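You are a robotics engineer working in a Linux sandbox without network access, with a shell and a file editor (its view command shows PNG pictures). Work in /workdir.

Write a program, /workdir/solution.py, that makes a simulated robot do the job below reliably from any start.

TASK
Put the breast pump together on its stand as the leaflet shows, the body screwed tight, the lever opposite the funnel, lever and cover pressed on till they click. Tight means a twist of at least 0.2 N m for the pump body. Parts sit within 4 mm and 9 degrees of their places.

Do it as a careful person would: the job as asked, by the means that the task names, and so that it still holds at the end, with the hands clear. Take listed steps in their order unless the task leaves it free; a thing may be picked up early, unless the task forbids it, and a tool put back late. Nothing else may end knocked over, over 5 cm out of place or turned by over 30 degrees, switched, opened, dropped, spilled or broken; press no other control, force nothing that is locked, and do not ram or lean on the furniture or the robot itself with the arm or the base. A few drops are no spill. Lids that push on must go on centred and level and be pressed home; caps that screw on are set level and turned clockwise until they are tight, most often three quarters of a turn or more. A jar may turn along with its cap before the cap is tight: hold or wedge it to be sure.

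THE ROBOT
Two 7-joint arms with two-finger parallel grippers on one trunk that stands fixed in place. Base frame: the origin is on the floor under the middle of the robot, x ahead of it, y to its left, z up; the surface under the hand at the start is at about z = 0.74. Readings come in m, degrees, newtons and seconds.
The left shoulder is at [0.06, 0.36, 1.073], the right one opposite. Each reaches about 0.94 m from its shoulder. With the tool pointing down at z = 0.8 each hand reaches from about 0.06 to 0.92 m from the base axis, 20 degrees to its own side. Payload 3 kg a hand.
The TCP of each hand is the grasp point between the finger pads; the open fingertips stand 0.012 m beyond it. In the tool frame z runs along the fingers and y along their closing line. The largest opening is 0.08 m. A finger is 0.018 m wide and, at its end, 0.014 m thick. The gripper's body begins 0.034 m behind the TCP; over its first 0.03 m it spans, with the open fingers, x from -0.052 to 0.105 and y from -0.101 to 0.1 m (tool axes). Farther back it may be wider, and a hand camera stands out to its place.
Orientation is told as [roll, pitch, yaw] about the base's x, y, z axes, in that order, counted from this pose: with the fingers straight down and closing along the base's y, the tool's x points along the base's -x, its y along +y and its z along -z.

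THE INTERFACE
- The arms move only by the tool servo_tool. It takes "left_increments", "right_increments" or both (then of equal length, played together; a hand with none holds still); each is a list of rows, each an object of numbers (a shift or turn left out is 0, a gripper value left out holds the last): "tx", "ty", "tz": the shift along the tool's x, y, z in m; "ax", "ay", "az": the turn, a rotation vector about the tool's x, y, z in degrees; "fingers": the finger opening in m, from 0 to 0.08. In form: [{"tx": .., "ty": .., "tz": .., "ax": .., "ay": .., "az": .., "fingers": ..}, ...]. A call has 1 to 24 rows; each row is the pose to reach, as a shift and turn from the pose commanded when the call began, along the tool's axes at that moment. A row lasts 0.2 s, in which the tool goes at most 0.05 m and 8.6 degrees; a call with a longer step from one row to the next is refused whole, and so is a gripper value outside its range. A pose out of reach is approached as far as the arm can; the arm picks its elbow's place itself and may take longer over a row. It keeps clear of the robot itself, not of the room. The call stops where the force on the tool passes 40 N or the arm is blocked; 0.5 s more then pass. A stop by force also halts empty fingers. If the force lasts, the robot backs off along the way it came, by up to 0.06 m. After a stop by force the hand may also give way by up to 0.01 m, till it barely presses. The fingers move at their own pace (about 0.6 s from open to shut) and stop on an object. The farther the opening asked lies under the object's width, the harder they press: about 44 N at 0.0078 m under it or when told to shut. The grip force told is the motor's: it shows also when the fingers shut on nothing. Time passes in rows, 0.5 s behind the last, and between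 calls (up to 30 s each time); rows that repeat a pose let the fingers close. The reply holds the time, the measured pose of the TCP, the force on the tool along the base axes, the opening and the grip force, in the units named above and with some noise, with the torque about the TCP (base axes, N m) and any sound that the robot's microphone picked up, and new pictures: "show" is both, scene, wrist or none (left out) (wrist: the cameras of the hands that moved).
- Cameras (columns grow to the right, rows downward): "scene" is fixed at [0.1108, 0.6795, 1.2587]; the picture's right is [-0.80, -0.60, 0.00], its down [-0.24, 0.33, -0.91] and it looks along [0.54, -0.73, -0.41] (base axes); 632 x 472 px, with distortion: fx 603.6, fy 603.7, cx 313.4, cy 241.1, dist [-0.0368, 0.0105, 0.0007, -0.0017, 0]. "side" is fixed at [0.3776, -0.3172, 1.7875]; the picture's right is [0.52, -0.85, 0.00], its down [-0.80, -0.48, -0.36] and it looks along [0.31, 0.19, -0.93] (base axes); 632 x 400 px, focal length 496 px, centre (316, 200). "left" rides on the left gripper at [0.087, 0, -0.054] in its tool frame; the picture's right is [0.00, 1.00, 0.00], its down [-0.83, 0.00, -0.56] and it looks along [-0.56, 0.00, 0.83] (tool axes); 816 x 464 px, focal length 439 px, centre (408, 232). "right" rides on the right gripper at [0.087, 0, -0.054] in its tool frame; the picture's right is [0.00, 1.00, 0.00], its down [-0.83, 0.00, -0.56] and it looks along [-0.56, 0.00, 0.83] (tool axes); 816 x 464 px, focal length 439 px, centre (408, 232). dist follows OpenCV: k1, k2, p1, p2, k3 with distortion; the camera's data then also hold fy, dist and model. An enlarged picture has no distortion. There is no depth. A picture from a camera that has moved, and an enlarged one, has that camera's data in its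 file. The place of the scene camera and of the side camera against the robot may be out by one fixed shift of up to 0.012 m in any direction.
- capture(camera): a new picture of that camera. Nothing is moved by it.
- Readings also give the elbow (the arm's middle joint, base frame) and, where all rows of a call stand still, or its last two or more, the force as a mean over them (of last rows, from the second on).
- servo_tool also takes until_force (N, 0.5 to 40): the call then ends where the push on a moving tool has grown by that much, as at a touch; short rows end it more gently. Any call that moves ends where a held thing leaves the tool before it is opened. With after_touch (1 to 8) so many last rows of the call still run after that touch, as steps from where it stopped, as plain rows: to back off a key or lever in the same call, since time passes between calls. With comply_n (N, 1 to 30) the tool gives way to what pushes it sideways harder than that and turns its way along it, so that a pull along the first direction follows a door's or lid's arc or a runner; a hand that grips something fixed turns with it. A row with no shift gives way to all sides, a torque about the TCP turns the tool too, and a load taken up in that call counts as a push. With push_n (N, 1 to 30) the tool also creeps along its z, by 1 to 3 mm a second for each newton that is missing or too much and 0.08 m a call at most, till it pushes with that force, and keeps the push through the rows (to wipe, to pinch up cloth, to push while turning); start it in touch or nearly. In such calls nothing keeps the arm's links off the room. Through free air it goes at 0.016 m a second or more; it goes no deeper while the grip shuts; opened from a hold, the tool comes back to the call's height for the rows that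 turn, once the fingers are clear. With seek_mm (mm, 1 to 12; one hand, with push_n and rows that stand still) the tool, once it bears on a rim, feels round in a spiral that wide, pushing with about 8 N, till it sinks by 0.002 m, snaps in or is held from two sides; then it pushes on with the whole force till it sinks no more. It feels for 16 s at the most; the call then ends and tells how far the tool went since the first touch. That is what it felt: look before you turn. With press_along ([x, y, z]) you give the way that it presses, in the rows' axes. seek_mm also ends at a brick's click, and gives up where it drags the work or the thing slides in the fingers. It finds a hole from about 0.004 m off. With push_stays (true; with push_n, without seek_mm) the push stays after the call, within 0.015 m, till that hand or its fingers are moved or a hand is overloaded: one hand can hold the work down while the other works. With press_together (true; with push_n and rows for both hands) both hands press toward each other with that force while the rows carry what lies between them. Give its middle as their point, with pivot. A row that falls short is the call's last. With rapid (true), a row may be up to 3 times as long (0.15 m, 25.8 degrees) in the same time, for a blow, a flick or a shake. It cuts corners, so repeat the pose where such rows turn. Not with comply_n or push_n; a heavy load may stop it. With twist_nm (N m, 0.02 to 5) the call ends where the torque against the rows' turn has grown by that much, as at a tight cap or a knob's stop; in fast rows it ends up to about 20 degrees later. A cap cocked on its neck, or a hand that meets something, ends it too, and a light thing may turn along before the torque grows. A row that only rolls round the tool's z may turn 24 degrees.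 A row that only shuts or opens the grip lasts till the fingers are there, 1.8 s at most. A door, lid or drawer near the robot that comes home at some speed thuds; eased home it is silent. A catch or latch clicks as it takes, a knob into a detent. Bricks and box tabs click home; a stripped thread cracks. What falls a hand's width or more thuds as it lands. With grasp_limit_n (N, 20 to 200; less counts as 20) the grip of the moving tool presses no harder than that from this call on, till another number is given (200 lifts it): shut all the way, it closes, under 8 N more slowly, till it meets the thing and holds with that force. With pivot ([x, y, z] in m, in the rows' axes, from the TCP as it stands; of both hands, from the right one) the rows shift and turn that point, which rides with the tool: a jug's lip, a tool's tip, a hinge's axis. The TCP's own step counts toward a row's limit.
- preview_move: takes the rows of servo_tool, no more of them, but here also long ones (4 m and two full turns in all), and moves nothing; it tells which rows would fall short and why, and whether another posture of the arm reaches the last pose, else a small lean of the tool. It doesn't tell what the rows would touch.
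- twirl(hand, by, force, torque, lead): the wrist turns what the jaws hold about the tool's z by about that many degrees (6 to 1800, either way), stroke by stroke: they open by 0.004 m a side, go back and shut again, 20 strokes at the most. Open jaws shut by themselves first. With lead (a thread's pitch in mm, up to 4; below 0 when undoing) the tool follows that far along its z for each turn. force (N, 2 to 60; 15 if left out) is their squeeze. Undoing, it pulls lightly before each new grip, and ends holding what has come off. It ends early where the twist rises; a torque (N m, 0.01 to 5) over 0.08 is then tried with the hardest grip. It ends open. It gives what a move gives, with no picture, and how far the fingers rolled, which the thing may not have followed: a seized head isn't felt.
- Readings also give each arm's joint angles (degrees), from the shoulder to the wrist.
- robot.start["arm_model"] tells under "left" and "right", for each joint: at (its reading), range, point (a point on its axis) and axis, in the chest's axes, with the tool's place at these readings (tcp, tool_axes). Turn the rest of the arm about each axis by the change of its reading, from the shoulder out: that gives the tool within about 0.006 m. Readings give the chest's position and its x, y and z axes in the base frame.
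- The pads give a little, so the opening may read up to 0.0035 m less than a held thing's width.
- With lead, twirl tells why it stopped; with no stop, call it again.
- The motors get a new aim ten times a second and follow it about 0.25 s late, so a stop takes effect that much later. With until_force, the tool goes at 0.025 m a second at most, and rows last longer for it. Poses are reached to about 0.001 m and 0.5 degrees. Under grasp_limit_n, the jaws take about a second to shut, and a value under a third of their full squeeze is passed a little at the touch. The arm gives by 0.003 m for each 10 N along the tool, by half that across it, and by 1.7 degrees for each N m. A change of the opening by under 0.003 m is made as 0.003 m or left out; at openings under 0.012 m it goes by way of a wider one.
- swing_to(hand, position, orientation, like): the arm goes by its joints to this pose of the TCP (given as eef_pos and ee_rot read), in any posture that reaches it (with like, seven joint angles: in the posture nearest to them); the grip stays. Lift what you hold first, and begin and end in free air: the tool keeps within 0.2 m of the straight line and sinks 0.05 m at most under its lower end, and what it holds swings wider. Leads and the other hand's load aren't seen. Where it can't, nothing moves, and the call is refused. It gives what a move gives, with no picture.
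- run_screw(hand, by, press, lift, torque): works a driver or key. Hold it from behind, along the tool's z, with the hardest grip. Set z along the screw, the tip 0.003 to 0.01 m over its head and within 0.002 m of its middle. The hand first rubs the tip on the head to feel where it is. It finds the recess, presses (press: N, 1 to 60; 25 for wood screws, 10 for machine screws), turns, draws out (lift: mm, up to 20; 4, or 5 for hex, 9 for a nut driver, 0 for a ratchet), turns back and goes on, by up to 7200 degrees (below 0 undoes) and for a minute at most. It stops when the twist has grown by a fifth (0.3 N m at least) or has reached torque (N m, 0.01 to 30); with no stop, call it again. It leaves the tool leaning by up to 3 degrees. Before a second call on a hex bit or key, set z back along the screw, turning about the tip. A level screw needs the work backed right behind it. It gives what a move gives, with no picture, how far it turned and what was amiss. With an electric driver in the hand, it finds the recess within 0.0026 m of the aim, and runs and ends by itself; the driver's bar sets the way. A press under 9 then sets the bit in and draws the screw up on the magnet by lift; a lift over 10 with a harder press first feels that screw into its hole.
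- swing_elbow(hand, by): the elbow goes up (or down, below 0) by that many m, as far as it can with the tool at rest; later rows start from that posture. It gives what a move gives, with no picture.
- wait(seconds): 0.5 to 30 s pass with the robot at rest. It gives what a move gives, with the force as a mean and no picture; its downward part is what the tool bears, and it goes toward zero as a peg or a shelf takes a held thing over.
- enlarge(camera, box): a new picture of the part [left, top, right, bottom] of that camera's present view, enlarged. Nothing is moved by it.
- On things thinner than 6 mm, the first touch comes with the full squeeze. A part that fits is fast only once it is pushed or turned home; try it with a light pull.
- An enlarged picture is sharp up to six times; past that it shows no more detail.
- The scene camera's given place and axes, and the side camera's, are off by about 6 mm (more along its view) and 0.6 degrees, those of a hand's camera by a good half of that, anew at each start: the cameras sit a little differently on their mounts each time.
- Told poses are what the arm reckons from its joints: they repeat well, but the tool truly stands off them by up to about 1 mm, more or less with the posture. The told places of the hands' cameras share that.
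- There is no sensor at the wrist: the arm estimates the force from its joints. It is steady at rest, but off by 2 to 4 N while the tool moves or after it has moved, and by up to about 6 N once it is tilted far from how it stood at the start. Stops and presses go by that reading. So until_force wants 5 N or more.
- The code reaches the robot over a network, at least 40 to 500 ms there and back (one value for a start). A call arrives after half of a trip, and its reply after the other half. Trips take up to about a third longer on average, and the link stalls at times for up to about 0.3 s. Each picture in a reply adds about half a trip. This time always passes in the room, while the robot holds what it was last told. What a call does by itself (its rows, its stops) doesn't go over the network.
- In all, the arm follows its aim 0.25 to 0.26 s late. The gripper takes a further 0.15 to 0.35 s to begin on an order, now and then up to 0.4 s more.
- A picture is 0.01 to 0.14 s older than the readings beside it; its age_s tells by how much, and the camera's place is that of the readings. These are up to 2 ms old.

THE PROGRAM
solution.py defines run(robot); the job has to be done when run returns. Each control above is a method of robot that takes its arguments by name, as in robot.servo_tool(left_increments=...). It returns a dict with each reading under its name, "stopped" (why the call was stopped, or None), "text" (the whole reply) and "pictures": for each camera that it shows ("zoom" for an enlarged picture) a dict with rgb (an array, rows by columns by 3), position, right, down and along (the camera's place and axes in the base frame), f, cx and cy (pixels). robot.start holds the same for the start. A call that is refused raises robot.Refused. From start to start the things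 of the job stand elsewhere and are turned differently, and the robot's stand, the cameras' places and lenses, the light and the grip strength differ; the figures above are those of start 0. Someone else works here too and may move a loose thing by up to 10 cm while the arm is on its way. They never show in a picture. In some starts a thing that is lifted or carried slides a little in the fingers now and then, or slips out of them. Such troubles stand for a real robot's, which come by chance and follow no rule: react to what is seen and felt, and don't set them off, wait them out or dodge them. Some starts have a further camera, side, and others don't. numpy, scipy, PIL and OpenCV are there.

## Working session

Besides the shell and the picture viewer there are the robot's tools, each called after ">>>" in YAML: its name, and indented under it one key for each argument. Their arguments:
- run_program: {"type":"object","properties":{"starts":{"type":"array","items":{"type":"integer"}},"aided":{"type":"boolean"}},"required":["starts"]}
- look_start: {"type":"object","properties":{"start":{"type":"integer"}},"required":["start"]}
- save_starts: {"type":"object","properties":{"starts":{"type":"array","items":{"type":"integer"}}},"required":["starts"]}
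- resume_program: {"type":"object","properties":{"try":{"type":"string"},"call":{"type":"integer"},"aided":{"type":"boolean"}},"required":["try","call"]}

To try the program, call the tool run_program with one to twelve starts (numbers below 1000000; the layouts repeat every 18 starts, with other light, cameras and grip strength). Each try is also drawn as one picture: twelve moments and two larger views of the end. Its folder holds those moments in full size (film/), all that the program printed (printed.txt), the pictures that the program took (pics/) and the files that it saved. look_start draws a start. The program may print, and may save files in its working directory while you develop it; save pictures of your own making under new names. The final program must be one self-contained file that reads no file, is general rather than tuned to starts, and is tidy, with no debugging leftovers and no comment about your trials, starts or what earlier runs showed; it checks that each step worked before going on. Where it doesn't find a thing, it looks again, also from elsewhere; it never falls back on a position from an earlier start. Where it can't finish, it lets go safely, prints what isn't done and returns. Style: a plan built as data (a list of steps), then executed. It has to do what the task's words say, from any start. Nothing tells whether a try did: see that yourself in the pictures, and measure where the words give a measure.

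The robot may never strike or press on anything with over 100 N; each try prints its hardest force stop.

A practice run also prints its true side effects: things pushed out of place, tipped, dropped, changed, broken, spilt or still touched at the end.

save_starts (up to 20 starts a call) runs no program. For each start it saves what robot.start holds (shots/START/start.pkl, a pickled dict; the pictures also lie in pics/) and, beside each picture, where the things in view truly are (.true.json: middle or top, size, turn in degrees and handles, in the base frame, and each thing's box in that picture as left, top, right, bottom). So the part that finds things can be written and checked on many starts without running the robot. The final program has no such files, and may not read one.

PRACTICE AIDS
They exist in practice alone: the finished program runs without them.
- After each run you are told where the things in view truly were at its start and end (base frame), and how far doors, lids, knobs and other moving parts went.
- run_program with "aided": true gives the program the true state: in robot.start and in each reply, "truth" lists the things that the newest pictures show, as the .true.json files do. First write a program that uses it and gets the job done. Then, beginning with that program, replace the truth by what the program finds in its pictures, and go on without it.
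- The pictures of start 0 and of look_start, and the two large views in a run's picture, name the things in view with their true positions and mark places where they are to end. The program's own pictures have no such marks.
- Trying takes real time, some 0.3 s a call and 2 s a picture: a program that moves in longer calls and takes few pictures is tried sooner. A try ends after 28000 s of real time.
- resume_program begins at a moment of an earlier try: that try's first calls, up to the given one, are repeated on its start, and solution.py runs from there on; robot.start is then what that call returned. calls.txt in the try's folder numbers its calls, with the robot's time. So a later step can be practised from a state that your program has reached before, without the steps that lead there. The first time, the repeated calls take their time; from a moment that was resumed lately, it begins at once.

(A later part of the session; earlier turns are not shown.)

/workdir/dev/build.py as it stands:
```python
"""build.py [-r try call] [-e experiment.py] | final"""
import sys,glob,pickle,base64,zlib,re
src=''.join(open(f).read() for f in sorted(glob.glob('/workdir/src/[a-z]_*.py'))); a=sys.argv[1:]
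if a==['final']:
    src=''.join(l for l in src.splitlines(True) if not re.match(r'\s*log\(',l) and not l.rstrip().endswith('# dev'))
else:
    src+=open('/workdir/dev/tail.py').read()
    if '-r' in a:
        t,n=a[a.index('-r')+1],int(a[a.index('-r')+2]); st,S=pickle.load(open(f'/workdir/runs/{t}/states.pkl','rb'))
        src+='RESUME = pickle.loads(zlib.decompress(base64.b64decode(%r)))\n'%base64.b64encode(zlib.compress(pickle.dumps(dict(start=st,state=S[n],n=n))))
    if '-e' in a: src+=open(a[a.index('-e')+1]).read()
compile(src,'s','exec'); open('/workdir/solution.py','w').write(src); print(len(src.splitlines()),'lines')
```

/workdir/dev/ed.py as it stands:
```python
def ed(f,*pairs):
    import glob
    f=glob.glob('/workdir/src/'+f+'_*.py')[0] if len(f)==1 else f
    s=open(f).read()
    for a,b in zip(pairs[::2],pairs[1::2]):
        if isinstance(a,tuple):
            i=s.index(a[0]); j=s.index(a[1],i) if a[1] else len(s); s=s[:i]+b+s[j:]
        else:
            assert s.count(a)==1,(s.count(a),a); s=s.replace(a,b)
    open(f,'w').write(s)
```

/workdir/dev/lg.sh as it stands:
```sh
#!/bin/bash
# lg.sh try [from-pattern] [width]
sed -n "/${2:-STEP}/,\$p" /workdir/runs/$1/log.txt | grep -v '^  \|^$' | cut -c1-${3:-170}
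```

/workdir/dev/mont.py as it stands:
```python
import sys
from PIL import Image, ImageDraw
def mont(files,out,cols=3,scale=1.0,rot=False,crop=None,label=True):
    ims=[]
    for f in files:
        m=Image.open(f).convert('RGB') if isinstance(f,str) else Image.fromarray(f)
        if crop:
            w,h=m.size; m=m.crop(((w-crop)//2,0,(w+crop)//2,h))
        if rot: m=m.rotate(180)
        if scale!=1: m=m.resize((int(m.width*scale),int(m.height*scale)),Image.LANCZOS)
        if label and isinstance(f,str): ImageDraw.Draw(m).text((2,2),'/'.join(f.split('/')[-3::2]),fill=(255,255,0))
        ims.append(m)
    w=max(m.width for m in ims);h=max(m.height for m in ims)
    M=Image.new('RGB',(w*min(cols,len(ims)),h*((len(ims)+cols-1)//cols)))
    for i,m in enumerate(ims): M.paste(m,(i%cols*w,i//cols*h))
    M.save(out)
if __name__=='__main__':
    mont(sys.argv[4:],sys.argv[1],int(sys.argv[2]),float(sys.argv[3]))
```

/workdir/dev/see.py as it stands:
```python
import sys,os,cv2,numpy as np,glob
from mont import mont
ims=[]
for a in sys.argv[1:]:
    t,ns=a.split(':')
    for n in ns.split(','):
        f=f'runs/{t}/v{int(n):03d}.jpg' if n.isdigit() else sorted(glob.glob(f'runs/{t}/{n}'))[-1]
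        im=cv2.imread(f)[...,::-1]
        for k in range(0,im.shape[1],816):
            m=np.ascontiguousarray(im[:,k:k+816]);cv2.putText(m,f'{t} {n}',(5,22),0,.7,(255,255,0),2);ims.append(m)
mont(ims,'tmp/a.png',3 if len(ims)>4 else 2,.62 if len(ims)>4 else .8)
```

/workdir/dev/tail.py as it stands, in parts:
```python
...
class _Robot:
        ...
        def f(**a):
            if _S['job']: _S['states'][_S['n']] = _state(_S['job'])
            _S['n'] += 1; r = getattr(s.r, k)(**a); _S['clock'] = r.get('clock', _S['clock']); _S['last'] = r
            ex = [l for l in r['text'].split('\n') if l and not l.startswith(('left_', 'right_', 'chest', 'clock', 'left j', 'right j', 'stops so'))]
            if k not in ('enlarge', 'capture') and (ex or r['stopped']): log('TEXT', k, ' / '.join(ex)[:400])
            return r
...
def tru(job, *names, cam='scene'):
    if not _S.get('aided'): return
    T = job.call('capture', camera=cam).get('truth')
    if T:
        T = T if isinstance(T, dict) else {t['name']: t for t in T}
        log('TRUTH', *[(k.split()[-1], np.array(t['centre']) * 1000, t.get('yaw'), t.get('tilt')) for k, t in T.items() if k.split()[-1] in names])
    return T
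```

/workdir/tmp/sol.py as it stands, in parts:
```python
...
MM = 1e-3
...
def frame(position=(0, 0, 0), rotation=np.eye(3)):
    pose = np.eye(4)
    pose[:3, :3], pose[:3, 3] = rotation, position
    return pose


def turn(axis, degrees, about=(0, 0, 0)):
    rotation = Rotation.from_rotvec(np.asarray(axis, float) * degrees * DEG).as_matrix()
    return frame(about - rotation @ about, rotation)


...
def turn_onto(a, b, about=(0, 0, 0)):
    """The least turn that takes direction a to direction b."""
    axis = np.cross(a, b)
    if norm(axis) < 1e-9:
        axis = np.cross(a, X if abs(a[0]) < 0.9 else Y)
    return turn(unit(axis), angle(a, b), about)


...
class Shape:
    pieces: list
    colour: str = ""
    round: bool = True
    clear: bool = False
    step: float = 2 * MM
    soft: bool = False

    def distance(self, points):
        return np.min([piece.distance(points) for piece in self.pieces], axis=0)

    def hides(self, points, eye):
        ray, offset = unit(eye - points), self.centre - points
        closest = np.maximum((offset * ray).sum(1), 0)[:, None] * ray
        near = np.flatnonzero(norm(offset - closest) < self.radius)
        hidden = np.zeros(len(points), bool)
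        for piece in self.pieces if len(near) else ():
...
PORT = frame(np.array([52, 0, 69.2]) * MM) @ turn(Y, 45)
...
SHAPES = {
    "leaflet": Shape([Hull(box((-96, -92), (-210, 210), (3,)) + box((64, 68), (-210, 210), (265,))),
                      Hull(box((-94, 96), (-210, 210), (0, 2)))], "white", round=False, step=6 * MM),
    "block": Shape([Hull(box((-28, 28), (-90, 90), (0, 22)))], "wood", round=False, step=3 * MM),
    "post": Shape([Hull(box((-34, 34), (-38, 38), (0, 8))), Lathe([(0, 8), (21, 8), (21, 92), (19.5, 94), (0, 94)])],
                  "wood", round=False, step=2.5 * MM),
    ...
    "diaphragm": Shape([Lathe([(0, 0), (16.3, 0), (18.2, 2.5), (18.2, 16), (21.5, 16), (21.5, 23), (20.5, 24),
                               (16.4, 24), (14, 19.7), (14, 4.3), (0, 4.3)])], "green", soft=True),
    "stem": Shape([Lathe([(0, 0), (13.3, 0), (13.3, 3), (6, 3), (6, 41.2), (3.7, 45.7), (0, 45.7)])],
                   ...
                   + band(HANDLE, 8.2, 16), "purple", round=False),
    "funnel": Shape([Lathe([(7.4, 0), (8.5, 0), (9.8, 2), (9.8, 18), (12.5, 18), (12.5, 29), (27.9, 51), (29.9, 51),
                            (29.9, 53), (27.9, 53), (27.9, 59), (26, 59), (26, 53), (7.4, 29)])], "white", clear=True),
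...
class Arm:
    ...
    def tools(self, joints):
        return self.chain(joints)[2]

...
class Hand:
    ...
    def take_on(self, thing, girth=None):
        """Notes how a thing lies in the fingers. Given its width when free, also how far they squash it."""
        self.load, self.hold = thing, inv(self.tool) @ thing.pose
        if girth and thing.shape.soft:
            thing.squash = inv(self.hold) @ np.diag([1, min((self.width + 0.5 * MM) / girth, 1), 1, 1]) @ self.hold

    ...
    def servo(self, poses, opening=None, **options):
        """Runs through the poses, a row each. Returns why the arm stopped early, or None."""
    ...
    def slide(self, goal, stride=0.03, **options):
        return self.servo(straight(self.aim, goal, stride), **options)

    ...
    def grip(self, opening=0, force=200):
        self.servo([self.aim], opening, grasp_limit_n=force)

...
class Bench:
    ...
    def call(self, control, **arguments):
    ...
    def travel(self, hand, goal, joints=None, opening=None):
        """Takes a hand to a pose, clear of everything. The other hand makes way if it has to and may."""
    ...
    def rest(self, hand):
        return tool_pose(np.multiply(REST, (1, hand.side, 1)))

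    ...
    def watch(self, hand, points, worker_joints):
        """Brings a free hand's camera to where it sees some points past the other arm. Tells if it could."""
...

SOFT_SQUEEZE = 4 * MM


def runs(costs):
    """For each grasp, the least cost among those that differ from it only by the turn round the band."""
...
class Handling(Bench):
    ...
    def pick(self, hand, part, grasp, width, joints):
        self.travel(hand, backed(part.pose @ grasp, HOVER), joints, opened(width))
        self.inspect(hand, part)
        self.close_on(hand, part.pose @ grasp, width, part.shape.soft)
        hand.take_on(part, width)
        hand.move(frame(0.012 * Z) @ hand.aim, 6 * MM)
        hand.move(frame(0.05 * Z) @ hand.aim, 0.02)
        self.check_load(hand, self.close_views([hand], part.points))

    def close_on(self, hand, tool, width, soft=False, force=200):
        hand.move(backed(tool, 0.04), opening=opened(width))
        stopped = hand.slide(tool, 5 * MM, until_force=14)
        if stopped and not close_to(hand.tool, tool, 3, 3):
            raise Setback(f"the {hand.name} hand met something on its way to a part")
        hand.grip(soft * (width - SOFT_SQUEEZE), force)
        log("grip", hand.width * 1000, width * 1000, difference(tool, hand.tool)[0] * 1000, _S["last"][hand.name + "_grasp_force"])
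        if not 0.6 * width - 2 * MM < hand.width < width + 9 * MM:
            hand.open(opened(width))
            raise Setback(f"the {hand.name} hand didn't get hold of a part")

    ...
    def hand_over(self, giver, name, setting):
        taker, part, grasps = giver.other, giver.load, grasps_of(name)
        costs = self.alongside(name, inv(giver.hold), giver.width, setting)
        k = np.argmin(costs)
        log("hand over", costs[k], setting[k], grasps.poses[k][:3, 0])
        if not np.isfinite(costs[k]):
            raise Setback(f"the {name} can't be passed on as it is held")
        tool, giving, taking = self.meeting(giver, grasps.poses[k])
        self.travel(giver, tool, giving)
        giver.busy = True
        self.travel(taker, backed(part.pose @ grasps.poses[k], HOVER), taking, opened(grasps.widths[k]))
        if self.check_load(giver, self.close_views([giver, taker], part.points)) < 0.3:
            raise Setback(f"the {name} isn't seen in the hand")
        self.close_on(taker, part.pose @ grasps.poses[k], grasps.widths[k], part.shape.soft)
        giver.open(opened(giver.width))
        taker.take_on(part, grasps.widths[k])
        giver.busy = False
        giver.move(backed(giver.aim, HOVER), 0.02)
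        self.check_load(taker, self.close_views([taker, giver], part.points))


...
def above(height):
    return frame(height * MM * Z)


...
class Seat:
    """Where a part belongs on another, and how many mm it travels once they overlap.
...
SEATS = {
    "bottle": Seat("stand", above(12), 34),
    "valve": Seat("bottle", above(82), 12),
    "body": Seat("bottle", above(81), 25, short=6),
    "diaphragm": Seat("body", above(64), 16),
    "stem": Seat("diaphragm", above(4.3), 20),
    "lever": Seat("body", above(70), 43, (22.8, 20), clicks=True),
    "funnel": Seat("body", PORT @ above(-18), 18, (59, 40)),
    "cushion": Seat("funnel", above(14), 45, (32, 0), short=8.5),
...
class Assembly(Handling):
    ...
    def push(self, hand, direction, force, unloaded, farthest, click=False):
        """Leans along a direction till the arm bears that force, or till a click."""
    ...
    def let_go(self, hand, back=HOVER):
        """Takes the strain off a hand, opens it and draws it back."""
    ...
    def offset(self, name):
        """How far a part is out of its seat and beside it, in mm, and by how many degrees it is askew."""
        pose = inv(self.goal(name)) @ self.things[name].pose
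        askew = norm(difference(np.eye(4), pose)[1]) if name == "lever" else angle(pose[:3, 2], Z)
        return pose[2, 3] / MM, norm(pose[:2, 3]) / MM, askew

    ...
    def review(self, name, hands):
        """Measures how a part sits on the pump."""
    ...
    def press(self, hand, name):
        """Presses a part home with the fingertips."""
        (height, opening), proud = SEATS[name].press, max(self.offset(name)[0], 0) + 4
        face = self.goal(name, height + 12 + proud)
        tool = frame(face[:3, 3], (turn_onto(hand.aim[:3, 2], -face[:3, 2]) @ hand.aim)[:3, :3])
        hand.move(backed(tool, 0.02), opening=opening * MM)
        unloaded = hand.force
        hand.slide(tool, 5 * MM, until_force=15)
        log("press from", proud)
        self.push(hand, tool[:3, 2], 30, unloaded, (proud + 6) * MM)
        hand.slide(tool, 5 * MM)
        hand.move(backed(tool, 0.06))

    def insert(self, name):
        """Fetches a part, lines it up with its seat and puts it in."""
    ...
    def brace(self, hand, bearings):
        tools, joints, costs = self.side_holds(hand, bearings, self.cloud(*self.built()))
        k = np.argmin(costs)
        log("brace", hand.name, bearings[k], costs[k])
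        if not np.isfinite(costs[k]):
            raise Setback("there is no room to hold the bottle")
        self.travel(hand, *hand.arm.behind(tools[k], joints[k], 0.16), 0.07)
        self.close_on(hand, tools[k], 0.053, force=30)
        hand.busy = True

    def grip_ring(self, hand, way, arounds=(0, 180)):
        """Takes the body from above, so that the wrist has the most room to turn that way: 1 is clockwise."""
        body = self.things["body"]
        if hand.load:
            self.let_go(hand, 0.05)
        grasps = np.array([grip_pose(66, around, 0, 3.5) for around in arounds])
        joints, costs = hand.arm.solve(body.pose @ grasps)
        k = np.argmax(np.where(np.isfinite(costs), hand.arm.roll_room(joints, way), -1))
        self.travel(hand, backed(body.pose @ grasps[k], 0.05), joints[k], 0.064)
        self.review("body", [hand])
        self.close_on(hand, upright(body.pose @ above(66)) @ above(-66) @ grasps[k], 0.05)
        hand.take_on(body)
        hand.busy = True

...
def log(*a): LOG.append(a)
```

View /workdir/tmp/a.png

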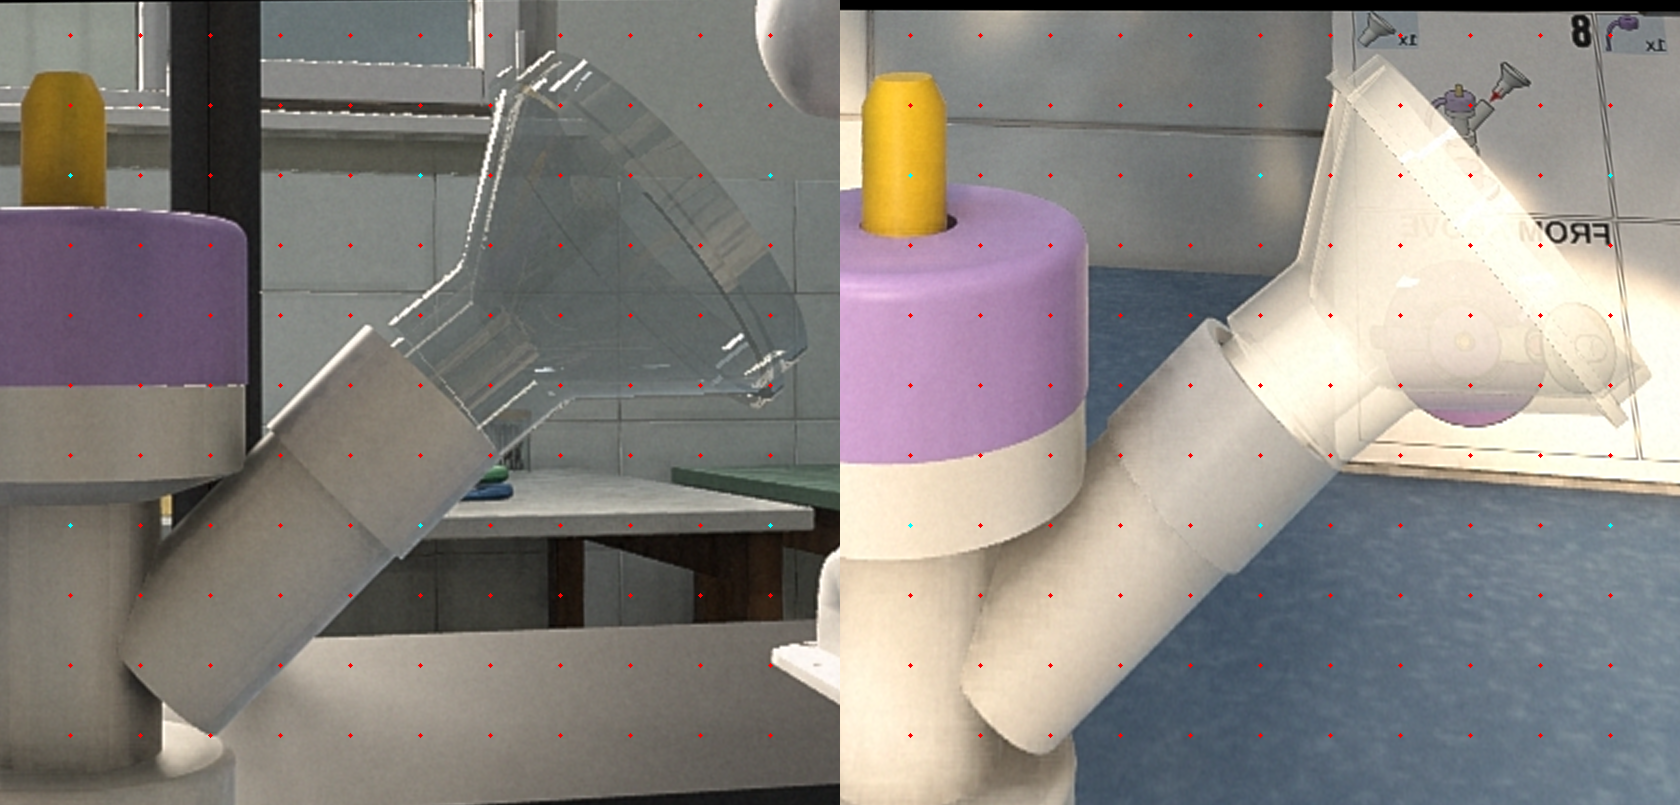

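```bash
cd /workdir && cat > dev/x1.py <<'E'
def EXPERIMENT(robot):
    job = Assembly(robot); L, R = job.hands
    axis = job.goal('funnel')[:3, 2]
    def step(mm, tag):
        goal = frame(mm * MM * axis) @ L.aim
        st = L.servo([goal] * 3)
        log(tag, job.offset('funnel'), 'axial', (L.force - f0) @ axis, L.force - f0, L.torque, R.force, L.width * 1000, st); tru(job, 'funnel', 'body')
    job.call('wait', seconds=0.5); f0 = L.force
    L.slide(frame((4 - job.offset('funnel')[0]) * MM * axis) @ L.aim, 4 * MM); f0 = L.force
    for _ in range(6): step(-1.3, 'in')
    L.slide(L.tool, 3 * MM); L.servo([L.aim] * 3, 0.064); tru(job, 'funnel', 'body')
    L.grip(); tru(job, 'funnel', 'body')
    for _ in range(6): step(2, 'out')
    for _ in range(11): step(-2, 'in')
    for _ in range(11): step(2, 'out')
E
python3 dev/build.py -r 020_start6 417 -e dev/x1.py
```

```text
1810 lines
```

>>> resume_program:
  try: "020_start6"
  call: 417
  aided: true

```text
start 6: the program ran to its end; ended at 631 s after 76 calls; force stops 0; side effects: pump bottle is still touched; pump funnel is still touched; picture: runs/022_start6/film.png
truly, at the start (base frame, m): pump stand middle [0.729, 0.176, 0.763], turned 59.0 degrees; collecting bottle middle [0.546, 0.054, 0.787], turned -53.0 degrees; pump valve middle [0.552, 0.175, 0.752], turned 171.0 degrees; pump diaphragm middle [0.666, 0.055, 0.752], turned 10.0 degrees; pump stem middle [0.771, 0.004, 0.763], turned -156.0 degrees; pump funnel middle [0.653, 0.539, 0.769], turned 141.0 degrees; funnel cushion middle [0.547, 0.243, 0.762], turned -174.0 degrees; pump body middle [0.709, 0.32, 0.78], turned -76.0 degrees; pump lever middle [0.723, -0.178, 0.76], turned 54.0 degrees; funnel cover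 middle [0.711, 0.433, 0.752], turned -4.0 degrees; lever post middle [0.67, -0.232, 0.787], turned -63.0 degrees; funnel block middle [0.61, 0.375, 0.751], turned -90.0 degrees
truly, at the end (base frame, m): pump stand middle [0.5, -0.12, 0.763], turned 13.0 degrees; collecting bottle middle [0.499, -0.12, 0.799], turned -9.0 degrees; pump valve middle [0.499, -0.121, 0.846], turned -144.0 degrees; pump diaphragm middle [0.499, -0.121, 0.909], turned -9.0 degrees; pump stem middle [0.499, -0.121, 0.924], turned 158.0 degrees; pump funnel middle [0.51, -0.054, 0.919], turned 153.0 degrees; funnel cushion middle [0.547, 0.243, 0.762], turned -174.0 degrees; pump body middle [0.502, -0.103, 0.873], turned -101.0 degrees; pump lever middle [0.495, -0.141, 0.878], turned -100.0 degrees; funnel cover middle [0.711, 0.433, 0.752], turned -4.0 degrees; lever post middle [0.666, -0.233, 0.787], turned -65.0 degrees
```

```bash
cd /workdir && dev/lg.sh 022_start6 '#' 220 | sed 's/^#[0-9]* [0-9]*s //' | awk '/^TRUTH/{printf " | %s\n",$0;next}{printf "%s",$0}' | sed 's/TRUTH//'
```

```text
in (3.2 0.442 0.274) axial -0.0319 [0.2 -0.12 0.04] [0.23 -0.06 -0.25] [0.5 -0.7 -1.9] 54 None |  (funnel [509 -60 913] 154 44) (body [502 -103 873] -100 0)
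in (1.25 0.137 0.274) axial 0.169 [-0.11 0.17 0.09] [0.19 0.17 -0.44] [0.5 -0.7 -2] 54 None |  (funnel [509 -61 912] 154 44) (body [502 -103 873] -100 0)
in (0.1 0.689 0.274) axial -0.251 [-0.29 0.21 -0.51] [0.08 0.04 -0.22] [0.5 -0.7 -2] 54 None |  (funnel [509 -62 911] 154 44) (body [502 -103 873] -100 0)
in (-0.481 0.22 0.228) axial 1.71 [-1.2 1.8 0.9] [-0.06 0.14 -0.2] [0.3 -1.2 -2] 54 None |  (funnel [509 -63 911] 154 45) (body [502 -103 873] -100 0)
in (-0.645 0.475 0.217) axial 4.3 [-1 3.5 2.8] [-0.1 0.09 -0.42] [0.8 -1.6 -1.9] 54 None |  (funnel [509 -63 911] 154 45) (body [503 -103 873] -100 0)
in (-1.05 0.681 0.217) axial 7.05 [-0.5 5.1 5] [-0.28 0.14 -0.55] [0.7 -2.8 -1.8] 54 None |  (funnel [510 -63 911] 154 45) (body [503 -103 873] -100 0)
 |  (funnel [510 -60 910] 154 48) (body [503 -103 873] -100 0)
 |  (funnel [509 -62 911] 153 44) (body [503 -103 873] -100 0)
out (1.05 0.496 0.351) axial -0.158 [-0.73 0.93 -1.01] [-0.32 0.16 -0.35] [0 -1.4 -1.8] 54 None |  (funnel [509 -61 912] 153 44) (body [503 -103 873] -100 0)
out (3.15 1.23 0.351) axial -0.562 [-0.92 0.85 -1.47] [-0.26 0.02 -0.25] [0.1 -1.6 -1.8] 54 None |  (funnel [510 -60 914] 153 44) (body [503 -103 873] -100 0)
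out (4.79 0.495 0.351) axial -0.321 [-1.23 0.12 -0.37] [-0.1 -0.03 -0.17] [0.1 -1.2 -1.8] 54 None |  (funnel [510 -59 915] 153 44) (body [502 -103 873] -100 0)
out (7.13 0.618 0.317) axial -0.86 [-0.96 -0.21 -0.85] [0.14 -0.18 -0.23] [-0.1 -1.4 -1.8] 54 None |  (funnel [510 -57 916] 153 44) (body [502 -103 873] -100 0)
out (8.81 0.287 0.351) axial -1.64 [-0.84 -1.05 -1.15] [0.17 0.04 -0.18] [0.1 -1.2 -1.8] 54 None |  (funnel [510 -56 917] 153 44) (body [502 -103 873] -100 0)
out (11.2 0.471 0.317) axial -1.22 [-0.63 -0.76 -0.87] [-0.07 -0.01 -0.2] [-0.2 -1.4 -1.9] 54 None |  (funnel [510 -54 919] 153 44) (body [502 -103 873] -100 0)
in (9.08 0.799 0.351) axial -0.974 [-0.89 -0.16 -1.07] [0 0.04 -0.3] [0.1 -1.5 -2] 54 None |  (funnel [510 -56 918] 153 44) (body [502 -103 873] -100 0)
in (7.13 0.399 0.351) axial -0.453 [-0.83 0.53 -1.02] [-0.04 0.23 -0.19] [0.3 -1.3 -2] 54 None |  (funnel [510 -57 916] 153 44) (body [502 -103 873] -100 0)
in (5.2 0.452 0.351) axial -0.281 [-0.5 1.4 -1.7] [-0.26 0.19 -0.34] [0.3 -1.2 -2.1] 54 None |  (funnel [510 -58 915] 153 44) (body [502 -103 873] -100 0)
in (2.91 0.279 0.351) axial -0.0504 [-0.03 0.99 -1.03] [-0.16 -0.03 -0.34] [0.4 -1.1 -2.1] 54 None |  (funnel [509 -60 913] 153 44) (body [502 -103 873] -100 0)
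in (1.62 0.848 0.351) axial -0.279 [0.05 0.74 -1.12] [-0.06 0.11 -0.39] [0.4 -1.1 -2.1] 54 None |  (funnel [509 -61 912] 153 44) (body [502 -103 873] -100 0)
in (-0.534 0.837 0.351) axial 0.444 [0.19 1.04 -0.42] [-0.03 0.11 -0.29] [0.3 -2 -2.1] 54 None |  (funnel [509 -63 911] 153 44) (body [502 -103 873] -100 0)
in (-0.91 1.29 0.228) axial 4.64 [-0.2 3.1 3.5] [0.12 0.02 -0.57] [0.8 -3.3 -2] 54 None |  (funnel [510 -63 911] 153 45) (body [503 -103 873] -100 0)
in (-1.82 1.41 0.314) axial 6.44 [0.7 4.5 4.5] [0.12 0.05 -0.23] [0.8 -5.8 -1.9] 54 None |  (funnel [509 -64 910] 153 44) (body [502 -104 873] -100 1)
in (-2.05 1.96 0.217) axial 8 [0.8 4.9 6.3] [0.04 0.36 -0.64] [1.8 -6.7 -2.3] 54 None |  (funnel [510 -64 910] 153 45) (body [503 -104 873] -100 0)
in (-2.38 2.42 0.228) axial 9.97 [0.8 6.6 7.5] [0.07 0.23 -0.35] [1.5 -7 -2.4] 54 None |  (funnel [510 -64 910] 153 45) (body [503 -104 873] -100 0)
in (-2.49 3.3 0.193) axial 14.1 [-0.2 9.1 11] [-0.12 0.23 -0.4] [1.3 -7.2 -2.3] 54 None |  (funnel [511 -64 910] 152 44) (body [503 -105 872] -101 1)
out (-2.46 3.08 0.228) axial 12.5 [0.2 8 9.7] [0.13 -0.13 -0.43] [0.6 -7.5 -2.3] 54 None |  (funnel [510 -64 910] 152 44) (body [503 -105 873] -101 1)
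out (-2.13 2.51 0.21) axial 8.67 [0.6 5 7.2] [-0.16 0.08 -0.37] [0.4 -6.2 -1.9] 54 None |  (funnel [510 -64 910] 153 45) (body [502 -104 873] -101 0)
out (-1.67 2.03 0.314) axial 5.37 [0.5 3.3 4.3] [0.16 0.03 -0.22] [0.4 -4.6 -1.5] 54 None |  (funnel [510 -63 910] 153 45) (body [502 -104 873] -101 1)
out (-1.22 1.75 0.317) axial 3.51 [0.2 2 2.9] [0 0.01 -0.23] [0.5 -3.1 -2] 54 None |  (funnel [510 -63 911] 153 45) (body [502 -103 873] -101 0)
out (-0.294 1.04 0.217) axial 0.897 [0.86 0.67 0.47] [-0.17 -0.1 -0.28] [-0.3 -1.4 -1.8] 54 None |  (funnel [509 -62 911] 153 45) (body [502 -103 874] -101 0)
out (0.283 0.56 0.314) axial -1.44 [1.2 -0.3 -2] [0.09 0 -0.3] [-0.6 -0.8 -2] 54 None |  (funnel [509 -62 912] 153 45) (body [502 -103 874] -101 1)
out (2.57 0.666 0.314) axial -1.41 [1 0.3 -2.4] [-0.18 0.08 -0.3] [-0.2 -1.2 -1.9] 54 None |  (funnel [509 -60 913] 153 45) (body [502 -103 874] -101 1)
out (4.83 0.437 0.314) axial -1.92 [0.2 -0.3 -2.4] [-0.18 -0.05 -0.21] [0.3 -0.9 -1.9] 54 None |  (funnel [510 -58 915] 153 45) (body [502 -103 874] -101 1)
out (7.31 0.533 0.314) axial -1.41 [0.6 0.2 -2.3] [-0.06 -0.04 -0.15] [0.4 -1.3 -1.8] 54 None |  (funnel [510 -57 917] 153 45) (body [502 -103 874] -101 1)
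out (9.15 0.275 0.314) axial -1.83 [1.5 -0.1 -2.7] [-0.27 0.07 -0.19] [0.6 -1 -1.8] 54 None |  (funnel [510 -56 918] 153 45) (body [502 -103 874] -101 1)
out (11 0.568 0.314) axial -1.86 [1.2 -0.9 -1.9] [0.03 0.21 -0.49] [0.8 -0.9 -1.7] 54 None |  (funnel [510 -54 919] 153 45) (body [502 -103 874] -101 1)
END real 326 cpu 0.968
```

```bash
cd /workdir/dev && python3 - <<'E'
from ed import ed
ed('a','''    soft: bool = False
''','''    soft: bool = False
    squeeze: float = 1
''')
ed('b','''(14, 4.3), (0, 4.3)])], "green", soft=True)''','''(14, 4.3), (0, 4.3)])], "green", soft=True, squeeze=0.18)''')
ed('h','''SOFT_SQUEEZE = 4 * MM


''','','''self.close_on(hand, part.pose @ grasp, width, part.shape.soft)''','''self.close_on(hand, part.pose @ grasp, width, part.shape)''',
'''def close_on(self, hand, tool, width, soft=False, force=200):''','''def close_on(self, hand, tool, width, shape):''',
'''hand.grip(soft * (width - SOFT_SQUEEZE), force)''','''hand.grip((1 - shape.squeeze) * width, 30 if shape.soft else 200)''',
'''if not 0.6 * width - 2 * MM < hand.width''','''if not (0.3 if shape.soft else 0.6) * width - 2 * MM < hand.width''',
'''grasps.widths[k], part.shape.soft)''','''grasps.widths[k], part.shape)''')
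ed('i','''self.close_on(hand, tools[k], 0.053, force=30)''','''self.close_on(hand, tools[k], 0.053, SHAPES["bottle"])''',
'''@ grasps[k], 0.05)
        hand.take_on''','''@ grasps[k], 0.05, body.shape)
        hand.take_on''','''Seat("body", PORT @ above(-18), 18, (59, 40))''','''Seat("body", PORT @ above(-18), 18)''',
'''self.push(hand, tool[:3, 2], 30, unloaded''','''self.push(hand, tool[:3, 2], 30 if SEATS[name].clicks else 8, unloaded''')
ed('b','(12.5, 18), (12.5, 29), (27.9, 51)','(12.5, 18), (12.5, 30.5), (27.9, 51)')
E
cd .. && cat > dev/x1.py <<'E'
def EXPERIMENT(robot):
    job = Assembly(robot); L, R = job.hands
    axis = job.goal('funnel')[:3, 2]; f = job.things['funnel']
    def step(mm, tag):
        goal = frame(mm * MM * axis) @ L.aim
        st = L.servo([goal] * 3)
        log(tag, job.offset('funnel'), 'axial', (L.force - f0) @ axis, st); tru(job, 'funnel', 'body')
    f.pose = job.goal('funnel')
    face = job.goal('funnel', 65); tool = frame(face[:3, 3], (turn_onto(L.aim[:3, 2], -axis) @ L.aim)[:3, :3])
    job.close_on(L, tool, 0.0558, f.shape); L.take_on(f); tru(job, 'funnel', 'body'); f0 = L.force
    for _ in range(4): step(2, 'out')
    for _ in range(5): step(-2, 'in')
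    job.let_go(L); job.review('funnel', [L]); job.pump.append('funnel')
    f.pose = job.things['body'].pose @ PORT @ turn(Y, 4, (12 * MM, 0, -2 * MM)) @ above(-18)
    job.let_go(R, 0.16)
    job.insert('cushion')
    job.insert('cover')
E
python3 dev/build.py -r 020_start6 441 -e dev/x1.py
```

```text
1810 lines
```

>>> resume_program:
  try: "020_start6"
  call: 441
  aided: true

```text
start 6: the program ran to its end; ended at 700 s after 83 calls; force stops 1, the hardest at 40 N; side effects: none; picture: runs/023_start6/film.png
truly, at the start (base frame, m): pump stand middle [0.729, 0.176, 0.763], turned 59.0 degrees; collecting bottle middle [0.546, 0.054, 0.787], turned -53.0 degrees; pump valve middle [0.552, 0.175, 0.752], turned 171.0 degrees; pump diaphragm middle [0.666, 0.055, 0.752], turned 10.0 degrees; pump stem middle [0.771, 0.004, 0.763], turned -156.0 degrees; pump funnel middle [0.653, 0.539, 0.769], turned 141.0 degrees; funnel cushion middle [0.547, 0.243, 0.762], turned -174.0 degrees; pump body middle [0.709, 0.32, 0.78], turned -76.0 degrees; pump lever middle [0.723, -0.178, 0.76], turned 54.0 degrees; funnel cover middle [0.711, 0.433, 0.752], turned -4.0 degrees; lever post middle [0.67, -0.232, 0.787], turned -63.0 degrees; funnel block middle [0.61, 0.375, 0.751], turned -90.0 degrees
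truly, at the end (base frame, m): pump stand middle [0.499, -0.123, 0.763], turned 13.0 degrees; collecting bottle middle [0.499, -0.123, 0.799], turned -6.0 degrees; pump valve middle [0.499, -0.124, 0.846], turned -140.0 degrees; pump stem middle [0.499, -0.122, 0.924], turned 155.0 degrees; pump funnel middle [0.51, -0.061, 0.909], turned 151.0 degrees; funnel cushion middle [0.596, 0.184, 0.762], turned -120.0 degrees; pump body middle [0.502, -0.105, 0.873], turned -100.0 degrees; pump lever middle [0.495, -0.143, 0.878], turned -100.0 degrees; funnel cover middle [0.711, 0.433, 0.752], turned -4.0 degrees; lever post middle [0.666, -0.233, 0.787], turned -65.0 degrees; funnel block middle [0.61, 0.375, 0.751], turned -90.0 degrees; leaflet middle [0.946, 0.141, 0.873], turned -91.0 degrees
<run_path>.Setback: no way to take the cover to its place
```

```bash
cd /workdir && dev/lg.sh 023_start6 '#' 170
```

```text
#445 612s grip 54 55.8 [0.22 0.42 -0.11] 34.3
#446 612s TRUTH (funnel [511 -63 910] 153 45) (body [503 -105 873] -101 0)
#447 614s out (2.05 0.386 0) axial -0.524 None
#448 614s TRUTH (funnel [511 -62 911] 153 45) (body [503 -105 873] -101 0)
#449 615s out (3.54 0.706 0) axial -0.565 None
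#450 615s TRUTH (funnel [512 -61 913] 153 45) (body [503 -105 873] -101 0)
#451 616s out (5.25 0.329 0) axial -0.345 None
#452 616s TRUTH (funnel [512 -60 914] 153 45) (body [503 -105 873] -101 0)
#453 618s out (7.82 0.852 0) axial -0.195 None
#454 618s TRUTH (funnel [512 -58 916] 153 45) (body [503 -105 873] -101 0)
#455 619s in (6.14 0.966 0) axial 0.0754 None
#456 619s TRUTH (funnel [511 -59 915] 153 45) (body [503 -105 873] -101 0)
#457 621s in (3.66 0.633 0) axial 0.553 None
#458 621s TRUTH (funnel [511 -61 913] 153 45) (body [503 -105 873] -101 0)
#459 622s in (1.64 0.772 0) axial 0.922 None
#460 622s TRUTH (funnel [511 -62 911] 153 45) (body [503 -105 873] -101 0)
#461 624s in (-0.251 0.746 0) axial 1.63 None
#462 624s TRUTH (funnel [511 -64 910] 153 45) (body [503 -105 873] -101 0)
#463 625s in (-0.364 1.03 0.0714) axial 5.28 None
#464 625s TRUTH (funnel [511 -64 910] 153 45) (body [503 -105 873] -101 0)
#469 629s review funnel 0.374 0.563 (-1.03 0.758 3.11) v469.jpg
#470 629s TRUTH (stand [500 -122 763] 13 0) (funnel [511 -62 909] 154 51) (body [503 -105 873] -101 0)
#476 638s fetch cushion left 1.28 False 0.0488 [-0 0 49.5] [0 -0 -1] (0.992)
#480 642s inspect 0.777 [548.2 241.9 762.1] v480.jpg
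#483 647s grip 21.1 48.8 [-0.43 -0.19 -0.74] 30.9
#486 650s in hand 0.598 [-0.11 1.08 -0.06] [0.17 -0.38 0.03] v486.jpg
#488 653s brace right 169 2
#493 660s grip 52.2 53 [0.24 -0.15 -0.41] 29.7
#495 661s in hand 0.592 [0.15 -0.14 0.22] [0.01 0.14 0.02] v495.jpg
#495 661s measure 0.596 0.418 pump [-0.29 -0.13 0.02] [0.41 -0.22 -0.2] 0.797 hold [0.06 0.13 -0.35] v495.jpg
#495 661s line up [-0.5 -0.8 -11.4] [0.17 -0.01 0]
#497 664s in hand 0.603 [-0.24 0.23 0.15] [-0.03 0.03 0.03] v497.jpg
#497 664s measure 0.603 0.423 pump [-0.05 0.06 -0.06] [-0.17 -0.03 0.13] 0.808 hold [0.22 -0.17 -0.12] v497.jpg
#497 664s line up [-0.49 0.38 -0.09] [0.09 -0.15 0]
#499 669s in (8.14 0.449 0.176) [-1.4 -1.5 0.6]
#499 669s push -0.92 0 give -0.203 [-1.4 -1.5 0.6] 21.1
#500 671s push 1.82 1.23 give 0.851 [-1.5 1.2 1.7] 47
#501 673s push 2.62 1.98 give 1.48 [-1.1 1.5 2.5] 47.4
#502 674s push 5.57 2.22 give 2.36 [-0.2 3.1 5.1] 47.4
#502 674s pushed False (5.93 0.386 0.146)
#507 678s review cushion 0.408 0.455 (7.43 1.13 3.7) v507.jpg
#508 678s TRUTH (stand [500 -122 763] 13 0) (funnel [512 -62 909] 151 51) (cushion [513 -56 912] -141 52)
#510 682s press from 11.4
#510 682s push -1.12 0 give -0.422 [-0.2 -1.2 -0.3] 0
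#511 684s push -0.0833 2.93 give -0.353 [0.14 -0.57 0.48] 0
#512 685s push -0.758 4.95 give 0.293 [-0.15 -0.78 -0.24] 0
#513 686s push -0.592 8 give 0.134 [-1.1 -1.11 0.63] 0
#514 688s push -1.18 10.8 give 0.141 [-0.99 -1.39 0.02] 0
#515 689s push 3.09 12.1 give 1.91 [-0.8 1.3 3.5] 0
#516 691s push 4.91 13.4 give 2.2 [-0.7 3.1 4.2] 0
#517 692s push 6.82 13.8 give 2.77 [0.1 4.6 5.2] 0
#520 694s review cushion 0.329 0.522 (11.4 1.57 10.4) v520.jpg
#521 694s TRUTH (stand [499 -123 763] 13 0) (funnel [512 -61 911] 148 51) (cushion [596 184 762] -120 180)
#524 700s fetch cover left inf False 0.018 [-1.9 0 24.2] [0.26 0 -0.97] (inf)
#524 700s Traceback (most recent call last):
<run_path>.Setback: no way to take the cover to its place
#524 700s END real 466 cpu 9.03
```

```bash
cd /workdir && rm -f tmp/a.png; ls runs/023_start6/film; python3 dev/see.py 023_start6:469,486,497,507,520,film/11*
```

```text
00_572s.png
01_606s.png
02_612s.png
03_615s.png
04_617s.png
05_619s.png
06_621s.png
07_624s.png
08_625s.png
09_666s.png
10_680s.png
11_700s.png
```

View /workdir/tmp/a.png

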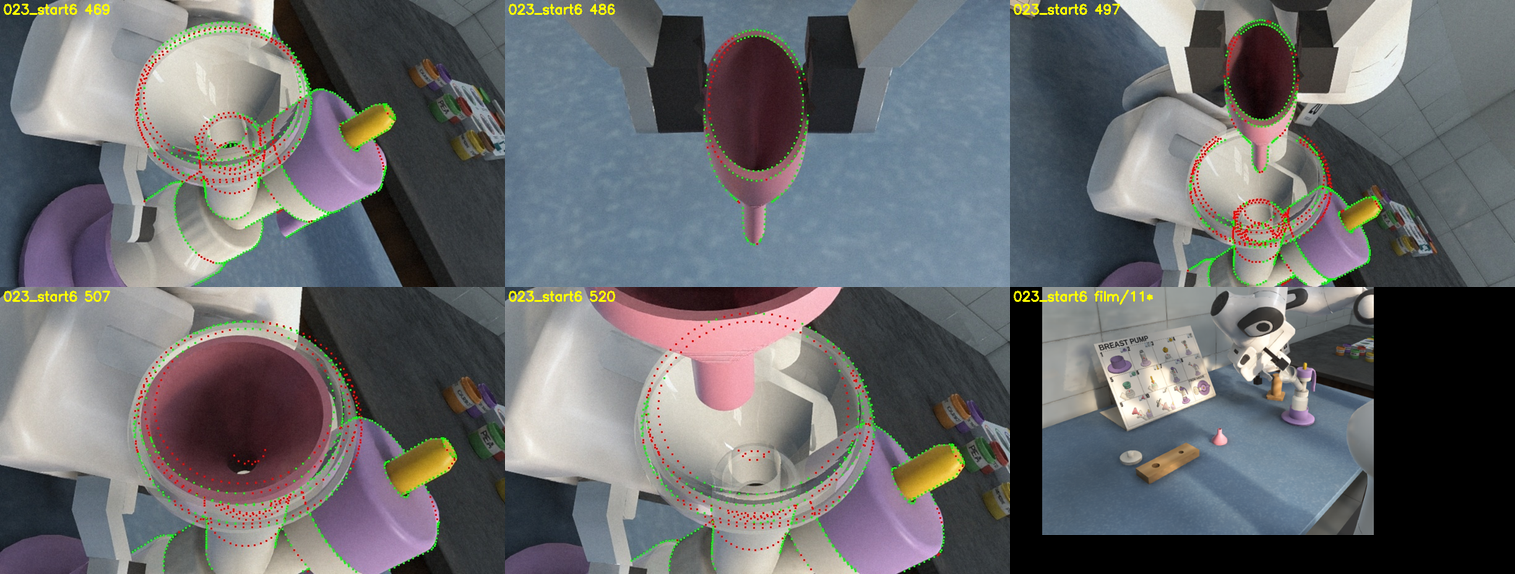

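```bash
cd /workdir && cat > dev/x1.py <<'E'
def EXPERIMENT(robot):
    job = Assembly(robot); L, R = job.hands
    job.things['funnel'].pose = job.things['body'].pose @ PORT @ frame((1.3 * MM, 0, 1.1 * MM)) @ turn(Y, 5.5) @ above(-18)
    job.things['cushion'].pose = job.goal('cushion'); job.pump.append('cushion')
    job.review('cushion', [L]); job.things['cushion'].pose = job.goal('cushion')
    job.let_go(R, 0.16)
    job.insert('cover')
    tru(job, 'cover', 'funnel', 'cushion', 'body', 'lever')
    job.travel(L, job.rest(L))
    job.watch(R, job.things['funnel'].points, L.joints[None])
    job.review('cover', [R])
E
python3 dev/build.py -r 023_start6 508 -e dev/x1.py
```

```text
1804 lines
```

>>> resume_program:
  try: "023_start6"
  call: 508
  aided: true

```text
start 6: the program ran to its end; ended at 763 s after 65 calls; force stops 1, the hardest at 40 N; side effects: none; picture: runs/024_start6/film.png
truly, at the start (base frame, m): pump stand middle [0.729, 0.176, 0.763], turned 59.0 degrees; collecting bottle middle [0.546, 0.054, 0.787], turned -53.0 degrees; pump valve middle [0.552, 0.175, 0.752], turned 171.0 degrees; pump diaphragm middle [0.666, 0.055, 0.752], turned 10.0 degrees; pump stem middle [0.771, 0.004, 0.763], turned -156.0 degrees; pump funnel middle [0.653, 0.539, 0.769], turned 141.0 degrees; funnel cushion middle [0.547, 0.243, 0.762], turned -174.0 degrees; pump body middle [0.709, 0.32, 0.78], turned -76.0 degrees; pump lever middle [0.723, -0.178, 0.76], turned 54.0 degrees; funnel cover middle [0.711, 0.433, 0.752], turned -4.0 degrees; lever post middle [0.67, -0.232, 0.787], turned -63.0 degrees; funnel block middle [0.61, 0.375, 0.751], turned -90.0 degrees
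truly, at the end (base frame, m): pump stand middle [0.501, -0.126, 0.763], turned 13.0 degrees; collecting bottle middle [0.501, -0.127, 0.799], turned -14.0 degrees; pump diaphragm middle [0.5, -0.128, 0.909], turned -22.0 degrees; pump stem middle [0.501, -0.128, 0.924], turned 144.0 degrees; pump funnel middle [0.526, -0.07, 0.909], turned 138.0 degrees; funnel cushion middle [0.529, -0.065, 0.912], turned -155.0 degrees; pump body middle [0.508, -0.111, 0.873], turned -114.0 degrees; pump lever middle [0.493, -0.146, 0.878], turned -113.0 degrees; funnel cover middle [0.538, -0.045, 0.931], turned -8.0 degrees; lever post middle [0.666, -0.233, 0.787], turned -65.0 degrees; funnel block middle [0.61, 0.375, 0.751], turned -90.0 degrees
```

```bash
cd /workdir && dev/lg.sh 024_start6 '#' 170
```

```text
#510 681s review cushion 0.659 0.543 (-0.293 0.757 1.87) v510.jpg
#511 681s TRUTH (stand [500 -122 763] 13 0) (funnel [511 -62 909] 151 51) (cushion [513 -56 912] -141 52)
#514 687s fetch cover left 0.823 False 0.018 [-0 0 22.5] [0 -0 -1] (0.672)
#518 692s inspect 0.774 [712.2 432.2 751.6] v518.jpg
#521 697s grip 16.6 18 [0.16 -0.43 0.13] 33.5
#524 699s in hand 0.793 [-0.03 0.32 -0.68] [0.09 -0.05 0] v524.jpg
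#526 702s brace right 168 1.99
#531 710s grip 52.2 53 [0.34 -0.1 0.48] 29.7
#533 711s in hand 0.771 [-0.08 -0.36 -0.04] [-0.25 -0.08 0] v533.jpg
#533 711s measure 0.771 0.535 pump [-1.5 0.5 -0.3] [-2.1 0.4 1.7] 0.499 hold [-0.2 -0.31 0.04] v533.jpg
#533 711s line up [-2.8 2.6 -11.3] [-1.1 -1.5 -0]
#535 714s in hand 0.763 [-0.16 -0.15 0.25] [0.15 0.06 0] v535.jpg
#535 714s measure 0.763 0.566 pump [-0.07 0.01 0.37] [-0.14 -0.01 0.07] 0.472 hold [0 -0.22 -0.25] v535.jpg
#535 714s line up [0.06 0.8 0.22] [-0.25 -0.26 0]
#537 718s in (0.465 0.599 0.104) [-1 1.3 1]
#537 718s push 1.5 0 give 0.356 [-1 1.3 1] 16.6
#538 719s push 5.21 1.1 give 2.26 [-0.6 3 4.8] 16.6
#539 721s push 9.52 1.77 give 4.59 [-0.2 5.6 8.3] 16.6
#540 722s push 14.6 2.55 give 6.8 [-0.6 9.4 11.8] 16.6
#541 724s TEXT servo_tool heard: snap
#541 724s push 16.8 4 give 8.35 [0.1 10 14.5] 16.6
#541 724s pushed True (-3.54 2.8 0.494)
#546 729s review cover 0.791 0.714 (-0.07 0.776 1.48) v546.jpg
#547 729s TRUTH (stand [500 -124 763] 13 0) (funnel [511 -62 910] 152 51) (cover [515 -35 933] 7 51)
#549 733s press from 4
#549 733s push -1.08 0 give 0.341 [1.3 -2.5 1] 0
#550 734s push -1.49 3.22 give 0.117 [1.1 -2.8 0.8] 0
#551 736s push 2.25 5.13 give 1.21 [2 -0.3 3.4] 0
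#552 737s push 7.07 6.46 give 2.88 [2.4 2.8 7.3] 0
#553 739s push 10.7 6.76 give 5.58 [2.6 5.2 10] 0
#554 740s push 16.7 7.15 give 8.19 [3.2 8.8 15.1] 0
#555 742s push 21.9 7.97 give 10.4 [4.6 12.1 18.9] 0
#556 744s TEXT servo_tool stopped in row 4 (left hand): the force on the tool passed its limit at 40 N (the readings are from after the stop); the commanded pose is now t
#559 746s review cover 0.771 0.674 (0.136 0.789 1.41) v559.jpg
#560 746s TRUTH (stand [501 -125 763] 13 0) (funnel [513 -66 908] 150 51) (cover [518 -38 931] 5 51)
#567 754s TRUTH (funnel [526 -70 909] 138 52) (body [508 -111 873] -114 0) (lever [493 -146 878] -113 0) (cover [538 -45 931] -8 52)
#569 757s watch right 0.815 [0.64 -0.13 1.07] [0 -20.7 149.9]
#572 761s review cover 0.677 0.623 (0.17 0.108 0.615) v572.jpg
#573 761s TRUTH (stand [501 -126 763] 13 0) (funnel [526 -70 909] 138 52) (cover [538 -45 931] -8 52)
#573 761s END real 469 cpu 8.16
```

```bash
cd /workdir && rm -f tmp/a.png; python3 dev/see.py 024_start6:510,535,546,572
```

```text
(no output)
```

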